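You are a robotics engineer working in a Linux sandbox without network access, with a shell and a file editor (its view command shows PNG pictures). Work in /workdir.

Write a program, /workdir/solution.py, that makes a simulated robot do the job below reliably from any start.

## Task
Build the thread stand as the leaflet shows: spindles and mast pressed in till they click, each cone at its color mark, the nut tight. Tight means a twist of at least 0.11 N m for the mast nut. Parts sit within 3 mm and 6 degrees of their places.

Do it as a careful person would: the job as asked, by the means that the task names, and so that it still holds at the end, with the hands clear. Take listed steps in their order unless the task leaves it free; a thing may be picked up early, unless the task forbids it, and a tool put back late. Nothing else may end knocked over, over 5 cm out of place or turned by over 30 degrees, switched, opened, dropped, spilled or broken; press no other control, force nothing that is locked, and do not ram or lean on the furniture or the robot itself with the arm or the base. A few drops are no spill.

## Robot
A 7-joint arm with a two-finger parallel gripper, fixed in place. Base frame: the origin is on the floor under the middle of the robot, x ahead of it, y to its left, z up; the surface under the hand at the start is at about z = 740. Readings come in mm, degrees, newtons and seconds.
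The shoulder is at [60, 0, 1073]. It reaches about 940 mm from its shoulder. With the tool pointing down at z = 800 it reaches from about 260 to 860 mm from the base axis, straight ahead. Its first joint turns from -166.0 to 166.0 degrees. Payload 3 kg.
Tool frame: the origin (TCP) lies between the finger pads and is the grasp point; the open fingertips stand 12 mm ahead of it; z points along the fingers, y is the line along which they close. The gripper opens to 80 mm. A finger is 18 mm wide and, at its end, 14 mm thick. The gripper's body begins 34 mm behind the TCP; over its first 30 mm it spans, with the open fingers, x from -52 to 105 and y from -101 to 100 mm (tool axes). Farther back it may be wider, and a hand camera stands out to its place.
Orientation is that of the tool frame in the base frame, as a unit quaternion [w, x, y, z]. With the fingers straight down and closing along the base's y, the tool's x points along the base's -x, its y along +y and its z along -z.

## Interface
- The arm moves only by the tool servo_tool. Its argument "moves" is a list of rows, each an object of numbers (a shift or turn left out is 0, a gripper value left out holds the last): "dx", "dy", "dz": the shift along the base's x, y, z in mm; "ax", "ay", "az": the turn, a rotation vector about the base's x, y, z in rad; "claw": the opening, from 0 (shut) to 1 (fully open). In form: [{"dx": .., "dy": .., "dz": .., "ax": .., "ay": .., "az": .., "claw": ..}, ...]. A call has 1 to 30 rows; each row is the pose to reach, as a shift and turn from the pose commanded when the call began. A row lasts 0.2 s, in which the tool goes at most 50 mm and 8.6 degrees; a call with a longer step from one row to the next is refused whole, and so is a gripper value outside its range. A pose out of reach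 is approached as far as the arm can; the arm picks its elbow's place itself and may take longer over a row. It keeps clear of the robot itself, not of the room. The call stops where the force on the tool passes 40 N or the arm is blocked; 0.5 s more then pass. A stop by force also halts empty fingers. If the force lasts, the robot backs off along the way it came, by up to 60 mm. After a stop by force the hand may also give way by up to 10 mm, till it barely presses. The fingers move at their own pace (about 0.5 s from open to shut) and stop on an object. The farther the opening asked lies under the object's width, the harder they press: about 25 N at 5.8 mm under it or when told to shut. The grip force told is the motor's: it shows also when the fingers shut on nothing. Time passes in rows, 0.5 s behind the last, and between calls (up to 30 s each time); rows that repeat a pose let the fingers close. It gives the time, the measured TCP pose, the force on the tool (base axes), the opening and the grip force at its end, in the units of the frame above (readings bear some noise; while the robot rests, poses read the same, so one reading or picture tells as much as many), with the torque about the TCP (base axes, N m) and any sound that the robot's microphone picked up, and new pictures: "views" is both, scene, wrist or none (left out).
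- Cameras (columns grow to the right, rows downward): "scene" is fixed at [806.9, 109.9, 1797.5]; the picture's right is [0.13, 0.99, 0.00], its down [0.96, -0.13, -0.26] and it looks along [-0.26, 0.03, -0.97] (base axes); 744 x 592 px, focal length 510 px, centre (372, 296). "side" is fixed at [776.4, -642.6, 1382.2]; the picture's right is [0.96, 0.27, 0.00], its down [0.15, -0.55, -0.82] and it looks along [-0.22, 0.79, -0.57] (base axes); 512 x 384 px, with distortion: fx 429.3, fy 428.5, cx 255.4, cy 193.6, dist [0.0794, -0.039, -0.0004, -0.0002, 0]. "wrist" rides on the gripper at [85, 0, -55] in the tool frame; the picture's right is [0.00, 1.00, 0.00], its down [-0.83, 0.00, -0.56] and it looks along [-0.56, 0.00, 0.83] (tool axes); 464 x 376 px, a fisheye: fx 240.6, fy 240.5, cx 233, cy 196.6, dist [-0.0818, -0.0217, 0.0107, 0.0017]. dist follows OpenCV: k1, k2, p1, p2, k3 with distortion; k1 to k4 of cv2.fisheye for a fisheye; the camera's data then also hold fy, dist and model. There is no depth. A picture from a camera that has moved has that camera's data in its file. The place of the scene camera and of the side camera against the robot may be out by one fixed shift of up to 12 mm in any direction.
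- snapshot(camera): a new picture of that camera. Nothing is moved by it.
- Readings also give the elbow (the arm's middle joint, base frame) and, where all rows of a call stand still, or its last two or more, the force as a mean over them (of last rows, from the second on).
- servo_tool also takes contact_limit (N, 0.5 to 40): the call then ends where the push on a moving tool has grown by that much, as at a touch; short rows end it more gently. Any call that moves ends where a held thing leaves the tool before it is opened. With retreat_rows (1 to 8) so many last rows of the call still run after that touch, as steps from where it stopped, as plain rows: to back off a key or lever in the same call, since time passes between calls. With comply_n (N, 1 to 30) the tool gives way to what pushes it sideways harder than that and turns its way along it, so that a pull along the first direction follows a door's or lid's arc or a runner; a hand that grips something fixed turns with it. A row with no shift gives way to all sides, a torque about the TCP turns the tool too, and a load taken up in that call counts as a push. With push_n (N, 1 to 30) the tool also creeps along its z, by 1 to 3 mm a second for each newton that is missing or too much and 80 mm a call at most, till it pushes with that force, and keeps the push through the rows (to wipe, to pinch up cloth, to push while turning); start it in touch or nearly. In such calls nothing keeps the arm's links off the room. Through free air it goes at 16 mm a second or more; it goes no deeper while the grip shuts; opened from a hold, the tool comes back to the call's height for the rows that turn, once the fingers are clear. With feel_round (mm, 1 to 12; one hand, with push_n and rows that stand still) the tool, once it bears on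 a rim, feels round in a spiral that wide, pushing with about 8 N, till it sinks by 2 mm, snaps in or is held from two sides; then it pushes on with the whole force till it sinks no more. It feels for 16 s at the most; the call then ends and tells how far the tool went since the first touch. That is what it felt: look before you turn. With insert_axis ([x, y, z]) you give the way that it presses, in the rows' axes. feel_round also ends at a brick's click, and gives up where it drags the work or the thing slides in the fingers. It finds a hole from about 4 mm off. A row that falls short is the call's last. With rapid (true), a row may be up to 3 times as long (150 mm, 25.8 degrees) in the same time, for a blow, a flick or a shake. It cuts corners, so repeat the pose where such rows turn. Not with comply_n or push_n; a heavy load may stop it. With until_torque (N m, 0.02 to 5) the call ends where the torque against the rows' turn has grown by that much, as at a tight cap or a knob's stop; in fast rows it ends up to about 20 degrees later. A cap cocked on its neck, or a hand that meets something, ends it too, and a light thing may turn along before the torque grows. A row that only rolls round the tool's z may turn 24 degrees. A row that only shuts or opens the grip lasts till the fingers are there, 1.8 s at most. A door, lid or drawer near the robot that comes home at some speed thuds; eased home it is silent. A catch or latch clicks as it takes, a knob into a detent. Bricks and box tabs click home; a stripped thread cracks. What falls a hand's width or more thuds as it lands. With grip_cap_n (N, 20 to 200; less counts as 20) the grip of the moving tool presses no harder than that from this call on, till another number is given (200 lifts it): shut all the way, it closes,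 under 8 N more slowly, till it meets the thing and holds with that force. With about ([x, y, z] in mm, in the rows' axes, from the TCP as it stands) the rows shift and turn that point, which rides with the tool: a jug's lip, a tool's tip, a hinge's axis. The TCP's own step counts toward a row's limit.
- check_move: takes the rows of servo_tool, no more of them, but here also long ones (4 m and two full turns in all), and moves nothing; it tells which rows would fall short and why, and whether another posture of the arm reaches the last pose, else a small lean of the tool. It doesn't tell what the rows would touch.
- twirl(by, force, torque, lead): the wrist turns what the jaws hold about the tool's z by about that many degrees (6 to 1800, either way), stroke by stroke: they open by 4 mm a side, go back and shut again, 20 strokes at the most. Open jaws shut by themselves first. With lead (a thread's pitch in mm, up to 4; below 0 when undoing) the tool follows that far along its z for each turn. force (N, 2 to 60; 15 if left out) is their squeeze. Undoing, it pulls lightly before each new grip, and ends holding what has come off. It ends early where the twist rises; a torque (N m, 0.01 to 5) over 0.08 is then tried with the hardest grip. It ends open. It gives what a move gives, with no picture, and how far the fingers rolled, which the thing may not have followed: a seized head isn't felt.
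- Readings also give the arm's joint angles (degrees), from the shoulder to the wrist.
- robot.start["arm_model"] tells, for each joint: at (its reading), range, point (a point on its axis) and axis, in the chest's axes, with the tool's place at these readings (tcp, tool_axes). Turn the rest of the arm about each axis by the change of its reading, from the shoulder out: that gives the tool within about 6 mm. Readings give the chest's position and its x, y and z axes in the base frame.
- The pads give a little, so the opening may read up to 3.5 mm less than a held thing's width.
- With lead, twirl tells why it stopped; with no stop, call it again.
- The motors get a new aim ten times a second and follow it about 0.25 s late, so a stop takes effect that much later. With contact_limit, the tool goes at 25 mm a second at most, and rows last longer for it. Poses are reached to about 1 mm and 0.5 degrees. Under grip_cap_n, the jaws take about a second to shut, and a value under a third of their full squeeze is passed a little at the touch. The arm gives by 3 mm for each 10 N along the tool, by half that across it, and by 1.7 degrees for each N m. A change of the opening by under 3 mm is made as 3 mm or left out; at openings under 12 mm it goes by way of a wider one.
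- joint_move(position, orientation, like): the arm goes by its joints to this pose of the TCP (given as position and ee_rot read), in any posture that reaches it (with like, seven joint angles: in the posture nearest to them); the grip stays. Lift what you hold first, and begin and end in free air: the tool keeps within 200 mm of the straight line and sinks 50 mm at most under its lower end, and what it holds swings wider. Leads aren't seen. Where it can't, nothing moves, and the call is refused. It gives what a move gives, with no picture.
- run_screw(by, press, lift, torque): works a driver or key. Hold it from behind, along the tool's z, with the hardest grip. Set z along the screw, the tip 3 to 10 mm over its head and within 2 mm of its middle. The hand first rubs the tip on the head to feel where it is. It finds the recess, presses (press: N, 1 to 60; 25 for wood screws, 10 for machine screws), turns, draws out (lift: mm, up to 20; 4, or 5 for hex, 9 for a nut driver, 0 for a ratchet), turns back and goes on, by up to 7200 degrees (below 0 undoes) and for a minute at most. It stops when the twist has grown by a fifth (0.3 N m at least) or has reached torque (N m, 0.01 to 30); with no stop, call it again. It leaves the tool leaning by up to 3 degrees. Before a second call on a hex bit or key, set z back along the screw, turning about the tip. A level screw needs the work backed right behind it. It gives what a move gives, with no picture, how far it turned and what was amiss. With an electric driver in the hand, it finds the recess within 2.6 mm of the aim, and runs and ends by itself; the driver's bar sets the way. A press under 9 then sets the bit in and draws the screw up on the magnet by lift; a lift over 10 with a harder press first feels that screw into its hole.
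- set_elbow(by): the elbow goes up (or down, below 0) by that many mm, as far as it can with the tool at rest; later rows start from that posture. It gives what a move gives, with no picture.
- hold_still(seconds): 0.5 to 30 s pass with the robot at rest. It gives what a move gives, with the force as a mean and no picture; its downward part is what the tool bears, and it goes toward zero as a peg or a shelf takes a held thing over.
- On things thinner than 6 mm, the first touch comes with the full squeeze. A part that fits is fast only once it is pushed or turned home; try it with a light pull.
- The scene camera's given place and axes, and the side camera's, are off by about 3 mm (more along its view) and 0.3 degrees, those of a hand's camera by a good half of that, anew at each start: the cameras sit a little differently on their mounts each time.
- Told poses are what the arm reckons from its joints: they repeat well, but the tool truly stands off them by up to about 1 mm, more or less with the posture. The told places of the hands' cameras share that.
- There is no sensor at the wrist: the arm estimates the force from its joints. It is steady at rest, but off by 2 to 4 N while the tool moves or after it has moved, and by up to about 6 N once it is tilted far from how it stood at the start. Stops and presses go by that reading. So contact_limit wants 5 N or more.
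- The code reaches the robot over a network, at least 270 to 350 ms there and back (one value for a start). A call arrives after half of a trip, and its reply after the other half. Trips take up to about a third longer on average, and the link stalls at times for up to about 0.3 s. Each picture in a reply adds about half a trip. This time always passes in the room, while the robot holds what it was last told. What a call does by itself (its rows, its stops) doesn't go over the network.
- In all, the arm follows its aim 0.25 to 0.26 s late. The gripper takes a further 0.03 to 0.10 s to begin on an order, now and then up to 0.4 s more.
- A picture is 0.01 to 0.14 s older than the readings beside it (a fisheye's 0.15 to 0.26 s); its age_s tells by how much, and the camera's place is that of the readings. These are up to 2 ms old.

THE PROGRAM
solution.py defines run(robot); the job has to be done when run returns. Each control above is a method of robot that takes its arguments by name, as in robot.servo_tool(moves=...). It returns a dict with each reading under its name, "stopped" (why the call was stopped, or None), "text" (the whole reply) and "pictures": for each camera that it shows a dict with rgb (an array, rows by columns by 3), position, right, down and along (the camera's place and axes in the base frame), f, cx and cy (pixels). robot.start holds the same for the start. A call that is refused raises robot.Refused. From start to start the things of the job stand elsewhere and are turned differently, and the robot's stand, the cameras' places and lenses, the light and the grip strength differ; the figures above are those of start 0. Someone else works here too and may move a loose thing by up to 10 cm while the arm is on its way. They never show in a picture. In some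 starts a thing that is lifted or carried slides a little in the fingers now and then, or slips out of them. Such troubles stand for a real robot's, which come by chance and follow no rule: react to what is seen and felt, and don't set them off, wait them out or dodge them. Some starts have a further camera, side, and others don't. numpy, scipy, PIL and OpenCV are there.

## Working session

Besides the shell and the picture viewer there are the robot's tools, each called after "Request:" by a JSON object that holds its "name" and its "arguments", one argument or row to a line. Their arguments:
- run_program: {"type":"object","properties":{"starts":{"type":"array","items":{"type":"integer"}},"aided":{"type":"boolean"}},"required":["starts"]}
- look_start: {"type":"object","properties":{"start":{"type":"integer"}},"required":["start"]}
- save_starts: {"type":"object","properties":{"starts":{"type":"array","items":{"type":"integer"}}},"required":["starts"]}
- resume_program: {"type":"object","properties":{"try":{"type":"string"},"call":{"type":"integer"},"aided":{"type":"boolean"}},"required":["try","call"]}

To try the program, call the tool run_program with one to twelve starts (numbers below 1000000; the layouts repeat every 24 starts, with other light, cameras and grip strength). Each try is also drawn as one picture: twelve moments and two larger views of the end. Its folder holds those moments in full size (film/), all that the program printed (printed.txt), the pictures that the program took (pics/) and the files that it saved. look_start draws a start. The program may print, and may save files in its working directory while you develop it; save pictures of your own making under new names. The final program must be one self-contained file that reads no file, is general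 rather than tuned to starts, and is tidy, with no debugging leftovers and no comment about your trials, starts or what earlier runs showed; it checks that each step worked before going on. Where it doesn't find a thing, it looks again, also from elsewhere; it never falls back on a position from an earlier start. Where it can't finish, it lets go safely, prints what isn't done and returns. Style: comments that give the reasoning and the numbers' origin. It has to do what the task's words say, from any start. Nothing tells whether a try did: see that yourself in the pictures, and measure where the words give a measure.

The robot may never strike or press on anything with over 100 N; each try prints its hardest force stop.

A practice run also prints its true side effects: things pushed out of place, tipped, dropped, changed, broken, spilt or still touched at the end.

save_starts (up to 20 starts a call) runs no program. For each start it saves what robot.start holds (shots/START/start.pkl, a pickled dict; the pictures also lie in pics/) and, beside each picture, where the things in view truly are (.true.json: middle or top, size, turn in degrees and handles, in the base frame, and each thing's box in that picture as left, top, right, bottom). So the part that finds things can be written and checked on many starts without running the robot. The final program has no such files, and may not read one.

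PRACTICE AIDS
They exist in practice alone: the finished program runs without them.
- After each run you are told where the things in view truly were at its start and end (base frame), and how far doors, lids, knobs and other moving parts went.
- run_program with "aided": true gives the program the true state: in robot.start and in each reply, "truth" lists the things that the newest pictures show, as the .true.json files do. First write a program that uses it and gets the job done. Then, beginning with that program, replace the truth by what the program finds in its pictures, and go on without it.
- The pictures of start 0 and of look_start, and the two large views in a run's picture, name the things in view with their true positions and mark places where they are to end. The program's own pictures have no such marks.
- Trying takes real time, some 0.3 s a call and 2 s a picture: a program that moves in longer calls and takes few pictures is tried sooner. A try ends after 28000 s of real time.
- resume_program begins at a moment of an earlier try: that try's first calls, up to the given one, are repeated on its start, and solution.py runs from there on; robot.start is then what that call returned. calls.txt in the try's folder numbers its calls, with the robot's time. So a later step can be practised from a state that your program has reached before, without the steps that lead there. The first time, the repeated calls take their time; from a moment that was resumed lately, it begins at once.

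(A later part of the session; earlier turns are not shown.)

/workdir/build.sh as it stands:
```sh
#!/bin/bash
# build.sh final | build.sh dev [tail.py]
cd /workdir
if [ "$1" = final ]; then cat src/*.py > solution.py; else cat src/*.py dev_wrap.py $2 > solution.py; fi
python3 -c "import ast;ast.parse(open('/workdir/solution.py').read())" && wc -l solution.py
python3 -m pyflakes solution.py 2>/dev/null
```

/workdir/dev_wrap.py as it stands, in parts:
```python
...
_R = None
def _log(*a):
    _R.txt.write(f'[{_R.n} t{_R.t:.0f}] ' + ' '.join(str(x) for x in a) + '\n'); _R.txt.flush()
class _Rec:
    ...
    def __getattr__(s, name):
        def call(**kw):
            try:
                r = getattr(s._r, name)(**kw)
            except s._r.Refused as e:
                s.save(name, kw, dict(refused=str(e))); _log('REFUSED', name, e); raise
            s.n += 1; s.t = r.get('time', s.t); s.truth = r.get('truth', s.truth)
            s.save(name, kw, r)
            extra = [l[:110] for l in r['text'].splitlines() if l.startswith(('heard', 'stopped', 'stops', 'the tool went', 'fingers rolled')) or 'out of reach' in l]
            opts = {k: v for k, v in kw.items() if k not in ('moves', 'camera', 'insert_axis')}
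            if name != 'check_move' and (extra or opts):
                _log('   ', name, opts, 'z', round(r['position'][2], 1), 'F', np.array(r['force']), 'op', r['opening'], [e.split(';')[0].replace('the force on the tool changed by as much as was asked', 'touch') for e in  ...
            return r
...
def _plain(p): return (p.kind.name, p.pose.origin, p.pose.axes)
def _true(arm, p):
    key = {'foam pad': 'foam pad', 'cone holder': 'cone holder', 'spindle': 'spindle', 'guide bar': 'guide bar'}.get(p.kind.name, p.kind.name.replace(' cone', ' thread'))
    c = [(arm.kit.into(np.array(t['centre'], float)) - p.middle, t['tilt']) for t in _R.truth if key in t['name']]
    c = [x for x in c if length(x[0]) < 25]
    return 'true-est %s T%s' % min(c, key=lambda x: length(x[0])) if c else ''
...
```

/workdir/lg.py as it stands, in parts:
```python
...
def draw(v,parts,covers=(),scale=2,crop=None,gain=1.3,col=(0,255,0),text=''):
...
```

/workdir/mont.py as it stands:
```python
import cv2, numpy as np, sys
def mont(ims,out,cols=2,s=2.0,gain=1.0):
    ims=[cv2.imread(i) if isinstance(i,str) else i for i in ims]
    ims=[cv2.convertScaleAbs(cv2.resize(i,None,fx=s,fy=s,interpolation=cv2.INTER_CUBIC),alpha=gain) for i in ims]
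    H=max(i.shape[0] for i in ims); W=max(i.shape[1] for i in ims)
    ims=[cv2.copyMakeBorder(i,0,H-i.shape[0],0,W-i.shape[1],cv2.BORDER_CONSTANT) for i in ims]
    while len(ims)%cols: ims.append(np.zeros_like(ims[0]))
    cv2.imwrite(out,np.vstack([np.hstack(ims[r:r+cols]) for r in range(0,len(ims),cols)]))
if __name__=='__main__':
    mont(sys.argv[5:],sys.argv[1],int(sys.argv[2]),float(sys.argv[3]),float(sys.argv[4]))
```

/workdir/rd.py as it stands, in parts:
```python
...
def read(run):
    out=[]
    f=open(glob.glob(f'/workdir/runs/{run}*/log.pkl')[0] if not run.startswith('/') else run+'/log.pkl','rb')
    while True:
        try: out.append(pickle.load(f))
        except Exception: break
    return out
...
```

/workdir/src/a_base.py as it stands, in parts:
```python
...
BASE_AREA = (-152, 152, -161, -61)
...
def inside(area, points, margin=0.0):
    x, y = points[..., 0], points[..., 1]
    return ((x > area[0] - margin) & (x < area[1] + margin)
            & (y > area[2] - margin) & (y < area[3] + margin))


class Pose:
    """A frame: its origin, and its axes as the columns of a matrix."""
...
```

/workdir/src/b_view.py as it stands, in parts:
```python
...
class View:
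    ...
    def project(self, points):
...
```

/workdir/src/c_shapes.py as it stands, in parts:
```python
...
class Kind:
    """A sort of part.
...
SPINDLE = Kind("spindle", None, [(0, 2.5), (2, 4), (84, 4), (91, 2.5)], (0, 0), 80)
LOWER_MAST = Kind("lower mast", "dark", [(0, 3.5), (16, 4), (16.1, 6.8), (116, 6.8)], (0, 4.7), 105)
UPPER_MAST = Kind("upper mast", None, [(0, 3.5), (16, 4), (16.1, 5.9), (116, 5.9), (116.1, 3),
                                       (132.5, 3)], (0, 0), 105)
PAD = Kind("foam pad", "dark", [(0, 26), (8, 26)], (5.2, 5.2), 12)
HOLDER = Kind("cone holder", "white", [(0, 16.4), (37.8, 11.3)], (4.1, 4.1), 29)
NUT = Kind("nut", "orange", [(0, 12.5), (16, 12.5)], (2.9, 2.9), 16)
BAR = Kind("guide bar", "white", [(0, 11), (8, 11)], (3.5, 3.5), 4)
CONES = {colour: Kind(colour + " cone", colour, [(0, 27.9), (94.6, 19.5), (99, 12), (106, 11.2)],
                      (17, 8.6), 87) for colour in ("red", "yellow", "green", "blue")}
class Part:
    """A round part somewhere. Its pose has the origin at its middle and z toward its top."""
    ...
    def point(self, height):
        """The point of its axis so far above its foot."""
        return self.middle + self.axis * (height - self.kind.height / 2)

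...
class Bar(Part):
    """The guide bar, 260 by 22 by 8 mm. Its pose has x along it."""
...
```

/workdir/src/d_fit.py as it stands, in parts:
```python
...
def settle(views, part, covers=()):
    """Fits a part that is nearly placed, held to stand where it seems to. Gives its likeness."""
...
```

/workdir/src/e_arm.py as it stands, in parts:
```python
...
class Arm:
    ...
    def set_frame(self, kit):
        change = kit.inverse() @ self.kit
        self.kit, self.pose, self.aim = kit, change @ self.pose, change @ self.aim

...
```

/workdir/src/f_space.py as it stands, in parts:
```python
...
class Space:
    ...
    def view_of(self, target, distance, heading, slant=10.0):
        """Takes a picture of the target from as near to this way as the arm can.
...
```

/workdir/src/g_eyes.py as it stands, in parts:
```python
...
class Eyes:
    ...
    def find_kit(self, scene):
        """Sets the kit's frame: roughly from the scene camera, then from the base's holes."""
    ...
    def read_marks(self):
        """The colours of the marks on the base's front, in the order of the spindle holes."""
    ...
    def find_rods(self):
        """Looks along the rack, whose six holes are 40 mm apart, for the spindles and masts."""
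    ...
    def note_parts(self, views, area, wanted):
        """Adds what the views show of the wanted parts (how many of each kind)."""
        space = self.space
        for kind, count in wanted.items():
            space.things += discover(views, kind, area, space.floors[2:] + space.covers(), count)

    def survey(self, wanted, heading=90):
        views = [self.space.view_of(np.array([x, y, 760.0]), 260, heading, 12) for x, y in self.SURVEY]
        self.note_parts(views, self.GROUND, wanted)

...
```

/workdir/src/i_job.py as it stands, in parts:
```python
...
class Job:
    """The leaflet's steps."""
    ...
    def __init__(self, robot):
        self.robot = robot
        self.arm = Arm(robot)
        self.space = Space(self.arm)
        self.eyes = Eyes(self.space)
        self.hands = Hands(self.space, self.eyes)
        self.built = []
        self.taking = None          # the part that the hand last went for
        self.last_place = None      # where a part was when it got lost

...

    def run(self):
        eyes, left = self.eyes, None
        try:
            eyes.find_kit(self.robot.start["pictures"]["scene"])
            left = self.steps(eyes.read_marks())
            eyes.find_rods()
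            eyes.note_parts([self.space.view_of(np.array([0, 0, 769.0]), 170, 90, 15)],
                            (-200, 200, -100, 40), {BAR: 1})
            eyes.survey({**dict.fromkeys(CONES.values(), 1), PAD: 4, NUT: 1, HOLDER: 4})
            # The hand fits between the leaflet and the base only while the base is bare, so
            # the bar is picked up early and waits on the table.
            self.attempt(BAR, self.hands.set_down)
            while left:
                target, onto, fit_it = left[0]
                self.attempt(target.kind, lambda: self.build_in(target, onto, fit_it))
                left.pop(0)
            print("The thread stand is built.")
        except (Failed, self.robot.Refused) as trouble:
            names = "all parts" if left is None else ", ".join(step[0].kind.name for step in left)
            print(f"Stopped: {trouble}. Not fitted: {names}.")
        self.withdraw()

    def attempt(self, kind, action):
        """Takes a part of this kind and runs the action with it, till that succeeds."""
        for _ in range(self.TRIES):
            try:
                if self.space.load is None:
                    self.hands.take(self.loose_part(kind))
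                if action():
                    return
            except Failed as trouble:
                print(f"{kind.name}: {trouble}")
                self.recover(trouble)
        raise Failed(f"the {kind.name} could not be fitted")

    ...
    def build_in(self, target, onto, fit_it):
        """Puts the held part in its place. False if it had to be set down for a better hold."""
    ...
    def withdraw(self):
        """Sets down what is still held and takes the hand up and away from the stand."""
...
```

View /workdir/v/a.png

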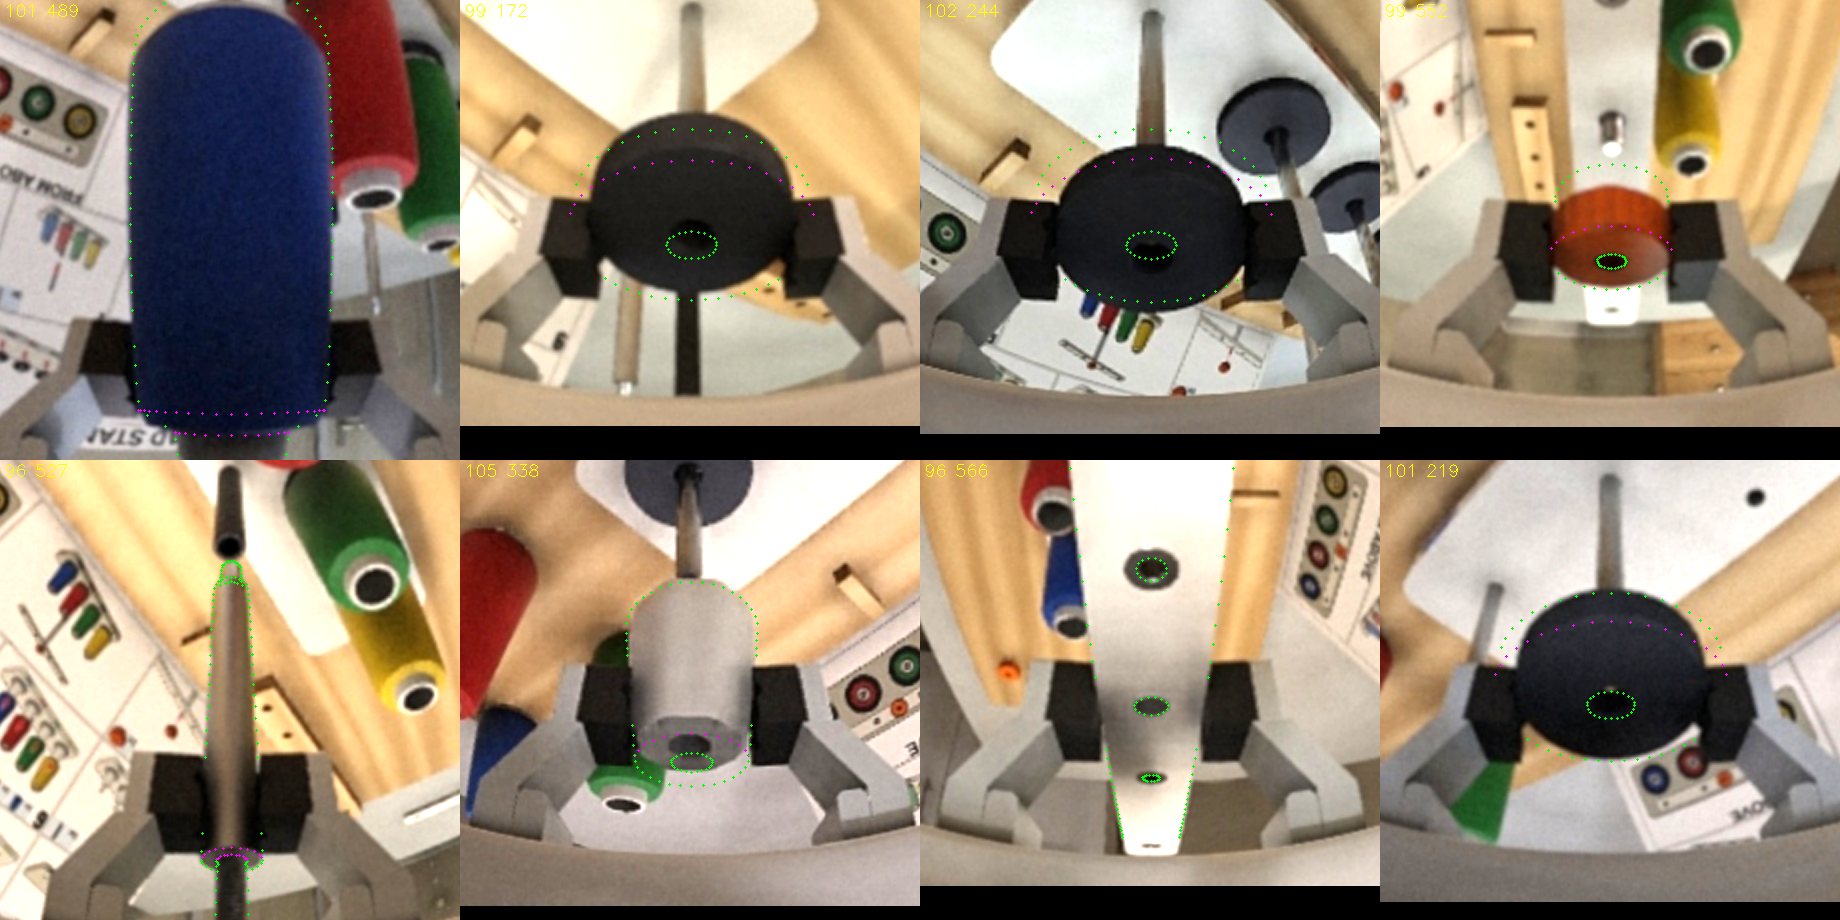

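```bash
cd /workdir && python3 - <<'E'
s=open('src/i_job.py').read()
a=s.index('    def run(self):'); b=s.index('    def attempt(self')
s=s[:a]+'''    def run(self):
        try:
            self.prepare()
            self.build()
            print("The thread stand is built.")
        except (Failed, self.robot.Refused) as trouble:
            names = ", ".join(step[0].kind.name for step in self.left) or "all parts"
            print(f"Stopped: {trouble}. Not fitted: {names}.")
        self.withdraw()

    def prepare(self):
        eyes = self.eyes
        eyes.find_kit(self.robot.start["pictures"]["scene"])
        self.left = self.steps(eyes.read_marks())
        eyes.find_rods()
        eyes.note_parts([self.space.view_of(np.array([0, 0, 769.0]), 170, 90, 15)],
                        (-200, 200, -100, 40), {BAR: 1})
        eyes.survey({**dict.fromkeys(CONES.values(), 1), PAD: 4, NUT: 1, HOLDER: 4})
        # The hand fits between the leaflet and the base only while the base is bare, so the
        # bar is picked up early and waits on the table.
        self.attempt(BAR, self.hands.set_down)

    def build(self):
        while self.left:
            target, onto, fit_it = self.left[0]
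            self.attempt(target.kind, lambda: self.build_in(target, onto, fit_it))
            self.left.pop(0)

'''+s[b:]
s=s.replace("        self.built = []\n","        self.left, self.built = [], []      # steps still to do, and parts in their places\n")
open('src/i_job.py','w').write(s)
s=open('dev_wrap.py').read()
s=s.replace('''        def call(**kw):
            try:''','''        def call(**kw):
            if hasattr(s, 'job'): _pk.dump(('state', _state(s.job), {}), s.f)
            try:''')
s=s.replace('''def _true(arm''','''def _state(j):
    a, sp = j.arm, j.space
    return dict(n=_R.n, kit=(a.kit.origin, a.kit.axes), mount=a.mount, white=a.white, aim=(a.aim.origin, a.aim.axes), things=[_plain(t) for t in sp.things if t not in j.built],
                load=sp.load and _plain(sp.load), nleft=len(j.left), last_place=j.last_place)
def _true(arm''')
s=s.replace("l.startswith(('heard', 'stopped', 'stops', 'the tool went', 'fingers rolled'))","l.startswith(('heard', 'stopped', 'the tool went', 'fingers rolled'))")
open('dev_wrap.py','w').write(s)
E
cat > mkres.py <<'E'
"""mkres.py run call [nleft] -> tail_res.py: the state after that call, for resume_program (append own tail defining after(job))."""
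import sys,pickle,base64
from rd import *
run,call=sys.argv[1],int(sys.argv[2]); L=read(run)
st={k:v for k,v in L[0][2].items() if k in('arm_model','chest position','chest axes')}
off=0
if L[0][0]=='start' and 'offset' in L[0][1]: off=L[0][1]['offset']
S=[k for n,k,r in L if n=='state' and k['n']==call]
if S: S=S[0]
else:
    S=dict([k for n,k,r in L if n=='tag' and k['n']<=call][-1],nleft=int(sys.argv[3]),load=None,last_place=None,aim=None,old=True)
def plain(x):
    if isinstance(x,np.ndarray): return x.tolist()
    if isinstance(x,dict): return {k:plain(v) for k,v in x.items()}
    if isinstance(x,(list,tuple)): return [plain(v) for v in x]
    if isinstance(x,np.generic): return x.item()
    return x
open('tail_res.py','w').write(f'''
_S, _ST, _CALL = {plain(S)!r}, {plain(st)!r}, {call}
_K = {{k.name: k for k in (SPINDLE, LOWER_MAST, UPPER_MAST, PAD, HOLDER, NUT, BAR, *CONES.values())}}
def _thing(t):
    p = Bar(t[1]) if t[0] == 'guide bar' else Part(_K[t[0]], t[1]); p.pose = Pose(t[1], t[2]); return p
def after(job):
    job.prepare = lambda: None; job.run()
def run(robot):
    robot.start = dict(_ST, **robot.start)
    robot = _Rec(robot); robot.n = _CALL; job = Job(robot); a = job.arm
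    a.set_frame(Pose(*_S['kit'])); a.mount, a.white = np.array(_S['mount']), np.array(_S['white'])
    if _S['aim']: a.aim = Pose(*_S['aim'])
    steps = job.steps(('yellow', 'green', 'red', 'blue')); done = len(steps) - _S['nleft']
    job.left, job.built = steps[done:], [s[0] for s in steps[:done]]
    loose = [_thing(t) for t in _S['things']]
    if _S.get('old'): loose = [p for p in loose if not inside(BASE_AREA, p.middle)]
    job.space.things = loose + job.built; job.space.load = _S['load'] and _thing(_S['load'])
    job.last_place = None if _S['last_place'] is None else np.array(_S['last_place'])
    robot.job = job
    try: after(job)
    except Exception:
        _log(_tb.format_exc()); print(_tb.format_exc()[-700:])
    print('calls', robot.n, 'time', round(robot.t), 'real', round(_tm.time() - robot.t0))
''')
E
cat rd.py; cat > tail_x.py <<'E'
def after(job):
    sp, a = job.space, job.arm
    for h, sl, d in ((90, 5, 130), (0, 5, 130), (180, 25, 130), (90, 30, 120)):
        sp.view_of(np.array([-30, -42, 753.]), d, h, sl)
    nut = [p for p in sp.things if p.kind is NUT][0]
    for h in (90, 30): sp.view_of(nut.middle, 130, h, 70)
    for c in ('red', 'yellow'):
        sp.view_of([p for p in sp.things if p.kind is CONES[c]][0].point(30), 200, 60, 72)
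    sp.view_of(np.array([-205, -10, 850.]), 130, 90, 70)
    sp.view_of(np.array([-37.5, -127, 820.]), 120, 90, 70)
E
export OMP_NUM_THREADS=1; python3 mkres.py 014_start103 153 17 && ./build.sh dev "tail_res.py tail_x.py"
```

```text
import pickle, cv2, glob, numpy as np
def read(run):
    out=[]
    f=open(glob.glob(f'/workdir/runs/{run}*/log.pkl')[0] if not run.startswith('/') else run+'/log.pkl','rb')
    while True:
        try: out.append(pickle.load(f))
        except Exception: break
    return out
def decode(r):
    r=dict(r)
    if r.get('pictures'): r['pictures']={k:dict(v,rgb=cv2.imdecode(v['rgb'],1)[...,::-1].copy()) for k,v in r['pictures'].items()}
    return r
def src(): return ''.join(open(f).read() for f in sorted(glob.glob('/workdir/src/*.py')))
1891 solution.py
```

Request:
{"name": "resume_program", "arguments": {
  "try": "runs/014_start103",
  "call": 153,
  "aided": true
}}

```text
start 103: the program ran to its end; ended at 305 s after 31 calls; force stops 0; side effects: none; picture: runs/015_start103/film.png
truly, at the start (base frame, mm): foam pad middle [34.0, 670.0, 750.0], turned 70.0 degrees; cone holder middle [106.0, 354.0, 768.0], turned -40.0 degrees; yellow thread cone middle [715.0, 462.0, 802.0], turned 0.0 degrees; foam pad middle [136.0, 540.0, 753.0], turned -33.0 degrees; cone holder middle [538.0, 343.0, 768.0], turned 83.0 degrees; green thread cone middle [615.0, 567.0, 802.0], turned 0.0 degrees; foam pad middle [29.0, 416.0, 753.0], turned 142.0 degrees; cone holder middle [291.0, 318.0, 763.0], turned 26.0 degrees; red thread cone middle [615.0, 462.0, 802.0], turned 0.0 degrees; foam pad middle [316.0, 397.0, 753.0], turned 77.0 degrees; cone holder middle [706.0, 379.0, 768.0], turned 60.0 degrees; blue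 thread cone middle [744.0, 578.0, 802.0], turned -121.0 degrees; thread guide bar middle [380.0, 622.0, 765.0], turned 0.0 degrees; spindle middle [-5.0, 612.0, 794.0], turned 0.0 degrees; spindle middle [35.0, 612.0, 794.0], turned 0.0 degrees; spindle middle [75.0, 612.0, 794.0], turned 0.0 degrees
truly, at the end (base frame, mm): foam pad middle [34.0, 670.0, 750.0], turned 71.0 degrees; cone holder middle [106.0, 354.0, 768.0], turned -40.0 degrees; yellow thread cone middle [715.0, 462.0, 802.0], turned 0.0 degrees; foam pad middle [136.0, 540.0, 753.0], turned -33.0 degrees; cone holder middle [538.0, 343.0, 768.0], turned 83.0 degrees; green thread cone middle [615.0, 567.0, 802.0], turned 0.0 degrees; foam pad middle [29.0, 416.0, 753.0], turned 142.0 degrees; cone holder middle [291.0, 318.0, 763.0], turned 26.0 degrees; red thread cone middle [615.0, 462.0, 802.0], turned 0.0 degrees; foam pad middle [316.0, 397.0, 753.0], turned 77.0 degrees; cone holder middle [706.0, 379.0, 768.0], turned 60.0 degrees; blue thread cone middle [744.0, 578.0, 802.0], turned -121.0 degrees; thread guide bar middle [-121.0, 474.0, 744.0], turned -90.0 degrees; spindle middle [268.0, 495.0, 800.0], turned -31.0 degrees; spindle middle [343.0, 495.0, 800.0], turned -32.0 degrees; spindle middle [418.0, 495.0, 800.0], turned -31.0 degrees
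calls 184 time 305 real 62
```

```bash
cd /workdir && export OMP_NUM_THREADS=1 && cat > /tmp/p.py <<'E'
from lg import *
V=load('015_start103'); ks=sorted(V); print(ks)
def crop(v,pt,half,sc,parts=(),text=''):
    im=draw(v,parts,scale=sc,gain=1.4); c=(v.project(np.array(pt,float))*sc).astype(int)
    im=cv2.copyMakeBorder(im,half,half,half,half,0); im=im[c[1]:c[1]+2*half,c[0]:c[0]+2*half].copy(); cv2.putText(im,str(text),(4,16),0,.55,(0,255,255),1); return im
ims=[crop(V[k],[-30,-42,753],235,2.6,text=k) for k in ks[:4]]
T=V[ks[4]].things
nut=[p for p in T if p.kind is NUT][0]
ims+=[crop(V[k],nut.middle,235,7,[nut],k) for k in ks[4:6]]
for k,c in zip(ks[6:8],('red','yellow')):
    p=[p for p in T if p.kind is CONES[c]][0]; ims.append(crop(V[k],p.middle,235,3.2,[p],k))
ims.append(crop(V[ks[8]],[-205,-10,830],235,2.2,[p for p in T if p.kind in(LOWER_MAST,UPPER_MAST)],ks[8]))
ims.append(crop(V[ks[9]],[-37.5,-127,830],235,4,[],ks[9]))
mont(ims,'v/a.png',4,1)
E
PYTHONPATH=. python3 /tmp/p.py
```

```text
Traceback (most recent call last):
  File "/tmp/p.py", line 1, in <module>
    from lg import *
  File "/workdir/lg.py", line 2, in <module>
    from rd import *
  File "/workdir/rd.py", line 1, in <module>
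    import pickle, cv2, glob, numpy as np
ModuleNotFoundError: No module named 'cv2'
```

View /workdir/v/a.png

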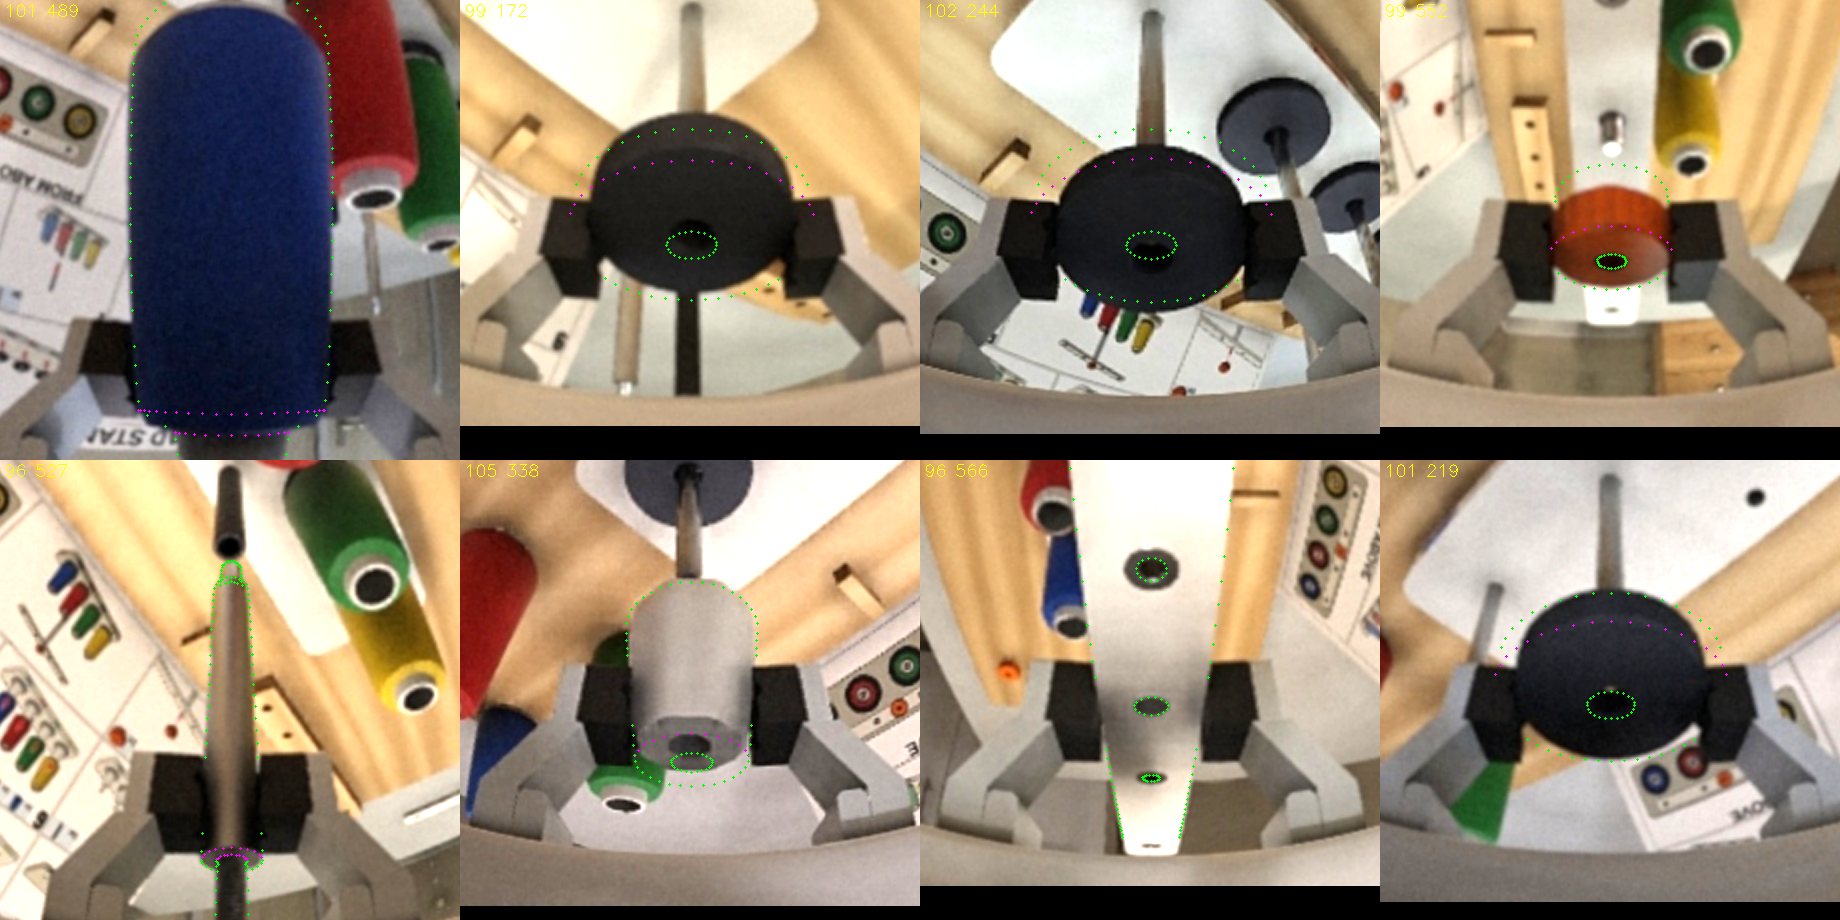

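```bash
cd /workdir && export OMP_NUM_THREADS=1 && cat >> lg.py <<'E'
def crop(v,pt,half,sc,parts=(),text='',gain=1.4):
    im=draw(v,parts,scale=sc,gain=gain); c=np.clip((v.project(np.array(pt,float))*sc).astype(int),0,np.array(im.shape[1::-1])-1)
    im=cv2.copyMakeBorder(im,half,half,half,half,0); im=im[c[1]:c[1]+2*half,c[0]:c[0]+2*half].copy(); cv2.putText(im,str(text),(4,16),0,.55,(0,255,255),1); return im
E
python3 - < /tmp/p.py
```

```text
[156, 159, 162, 165, 168, 171, 174, 177, 180, 184]
```

View /workdir/v/a.png

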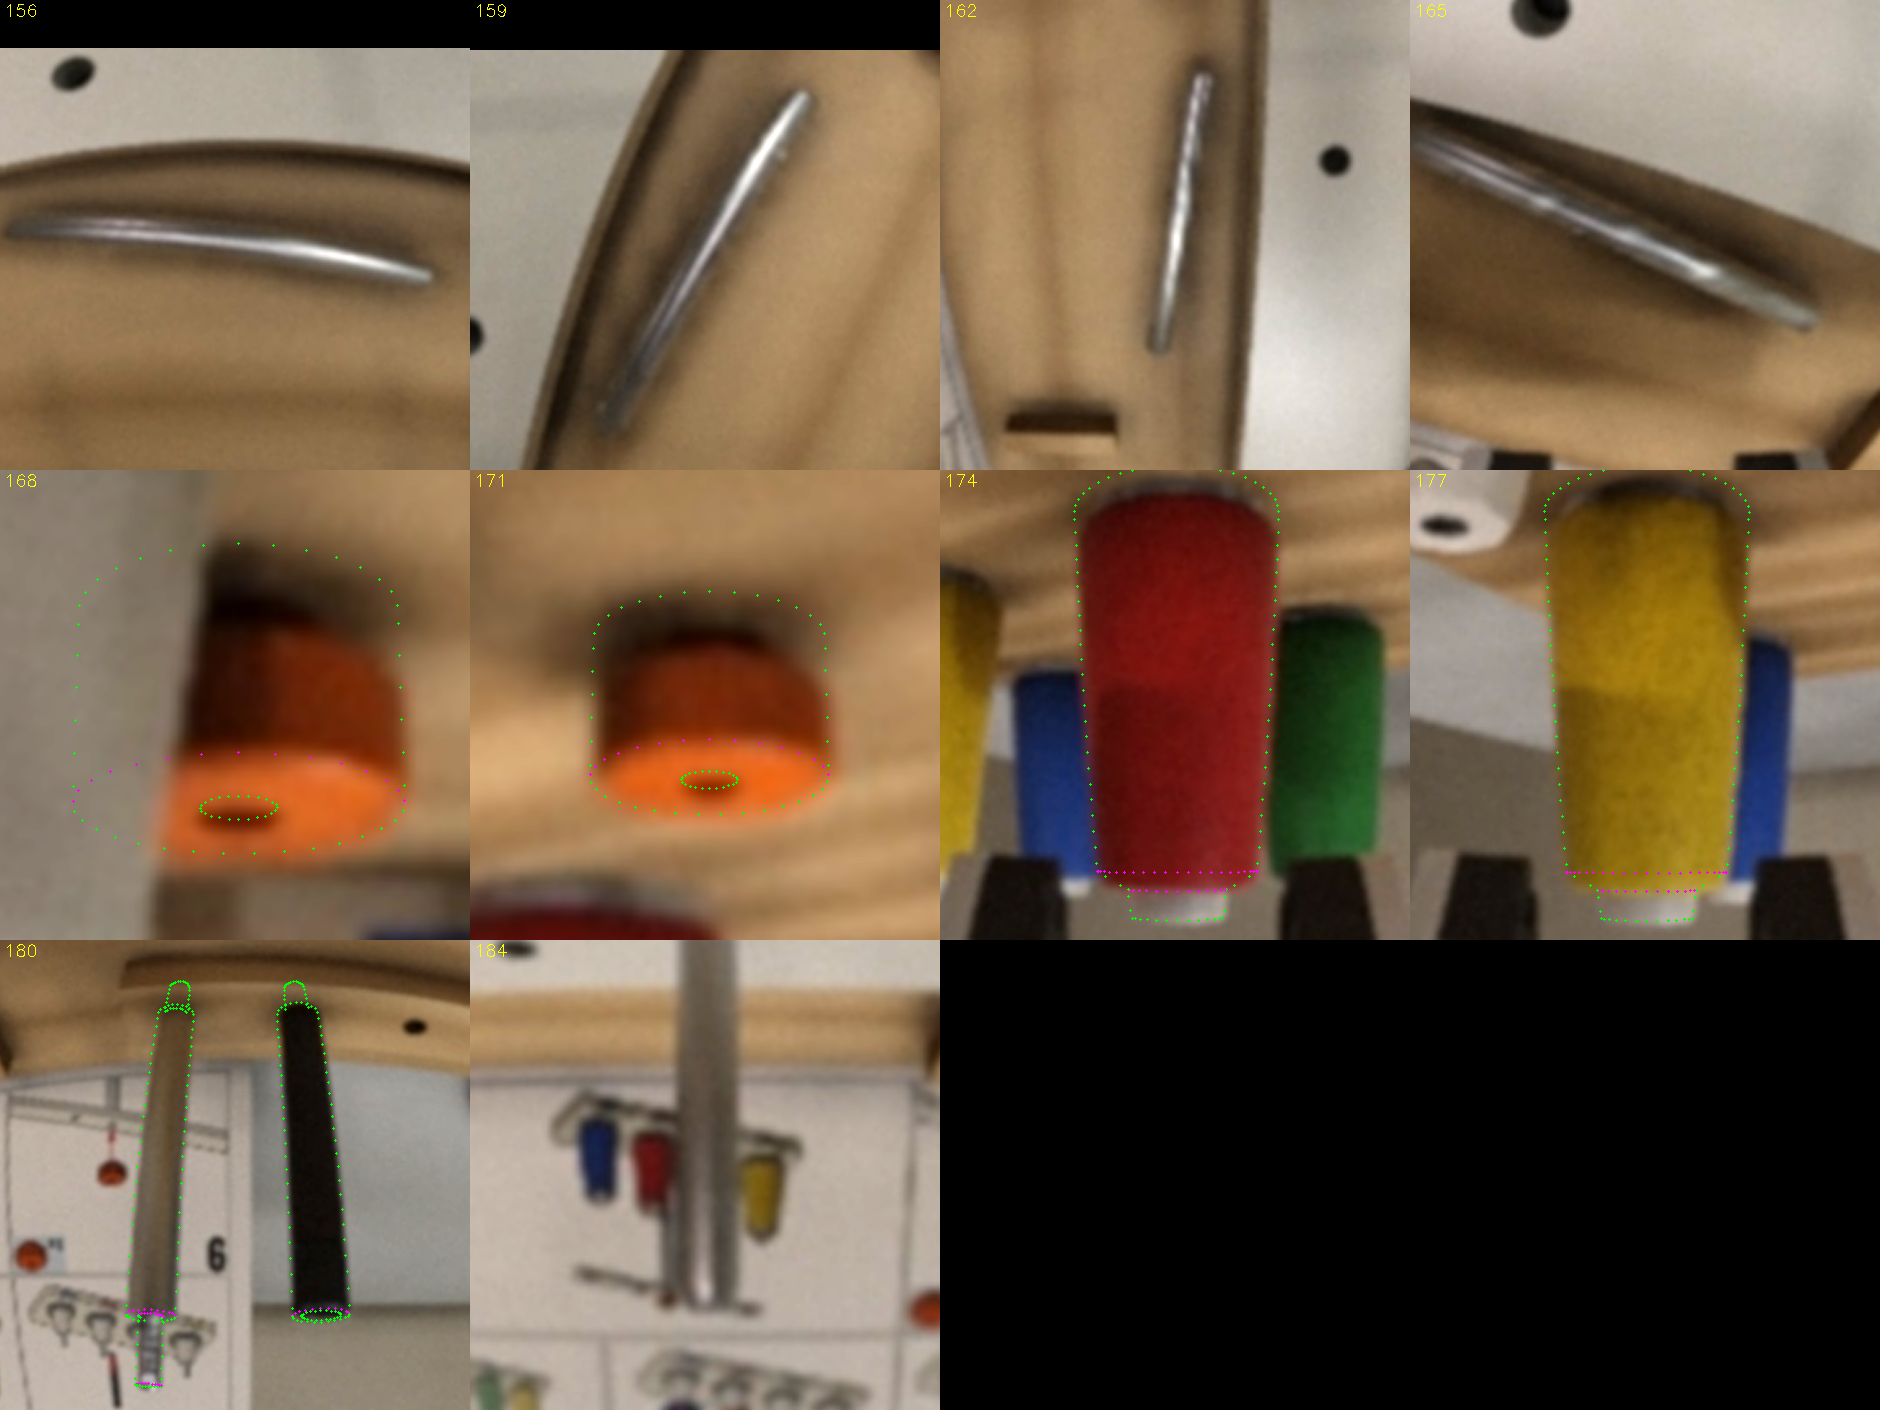

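```bash
cd /workdir && export OMP_NUM_THREADS=1 && cat > /tmp/p.py <<'E'
from lg import *
V=load('015_start103'); ks=sorted(V)
W=load('014_start99'); X=load('014_start101')
T=V[ks[4]].things
N=Kind('nut','orange',[(0,6.5),(4.5,6.5),(4.6,12.5),(16,12.5)],(2.9,2.9),16)
def C(c): return Kind(c,c,[(0,20),(5.5,20),(5.6,24),(10,26.9),(94.6,19.5),(99,12),(106,11.2)],(17,8.6),87)
def re(p,k): q=copy(p); q.kind=k; return q
nut=re([p for p in T if p.kind is NUT][0],N); nut,s=settle([V[k] for k in ks[4:6]],nut); print(nut.middle,s)
ims=[crop(V[k],nut.middle,235,9,[nut],k,2.2) for k in ks[4:6]]
ims.append(crop(W[552],W[552].part.middle,235,5,[re(W[552].part,N)],'hand'))
ims.append(crop(X[489],X[489].part.point(15),235,3,[re(X[489].part,C('blue'))],'hand',2))
for k,c in zip(ks[6:8],('red','yellow')):
    p=re([p for p in T if p.kind is CONES[c]][0],C(c)); ims.append(crop(V[k],p.point(10),235,6,[p],k,2))
Y=load('014_start99'); k=[k for k in Y if Y[k].part and Y[k].part.kind in CONES.values()]
ims.append(crop(Y[k[0]],Y[k[0]].part.point(15),235,3,[re(Y[k[0]].part,C('blue'))],'hand',2))
k=[k for k in Y if Y[k].part and Y[k].part.kind is SPINDLE]
ims.append(crop(Y[k[0]],Y[k[0]].part.point(55),235,2.5,[],'hand',1.5))
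mont(ims,'v/a.png',4,1)
E
python3 - < /tmp/p.py
```

```text
[ 141.4 -232.9  757.1] 0.5490738244818895
```

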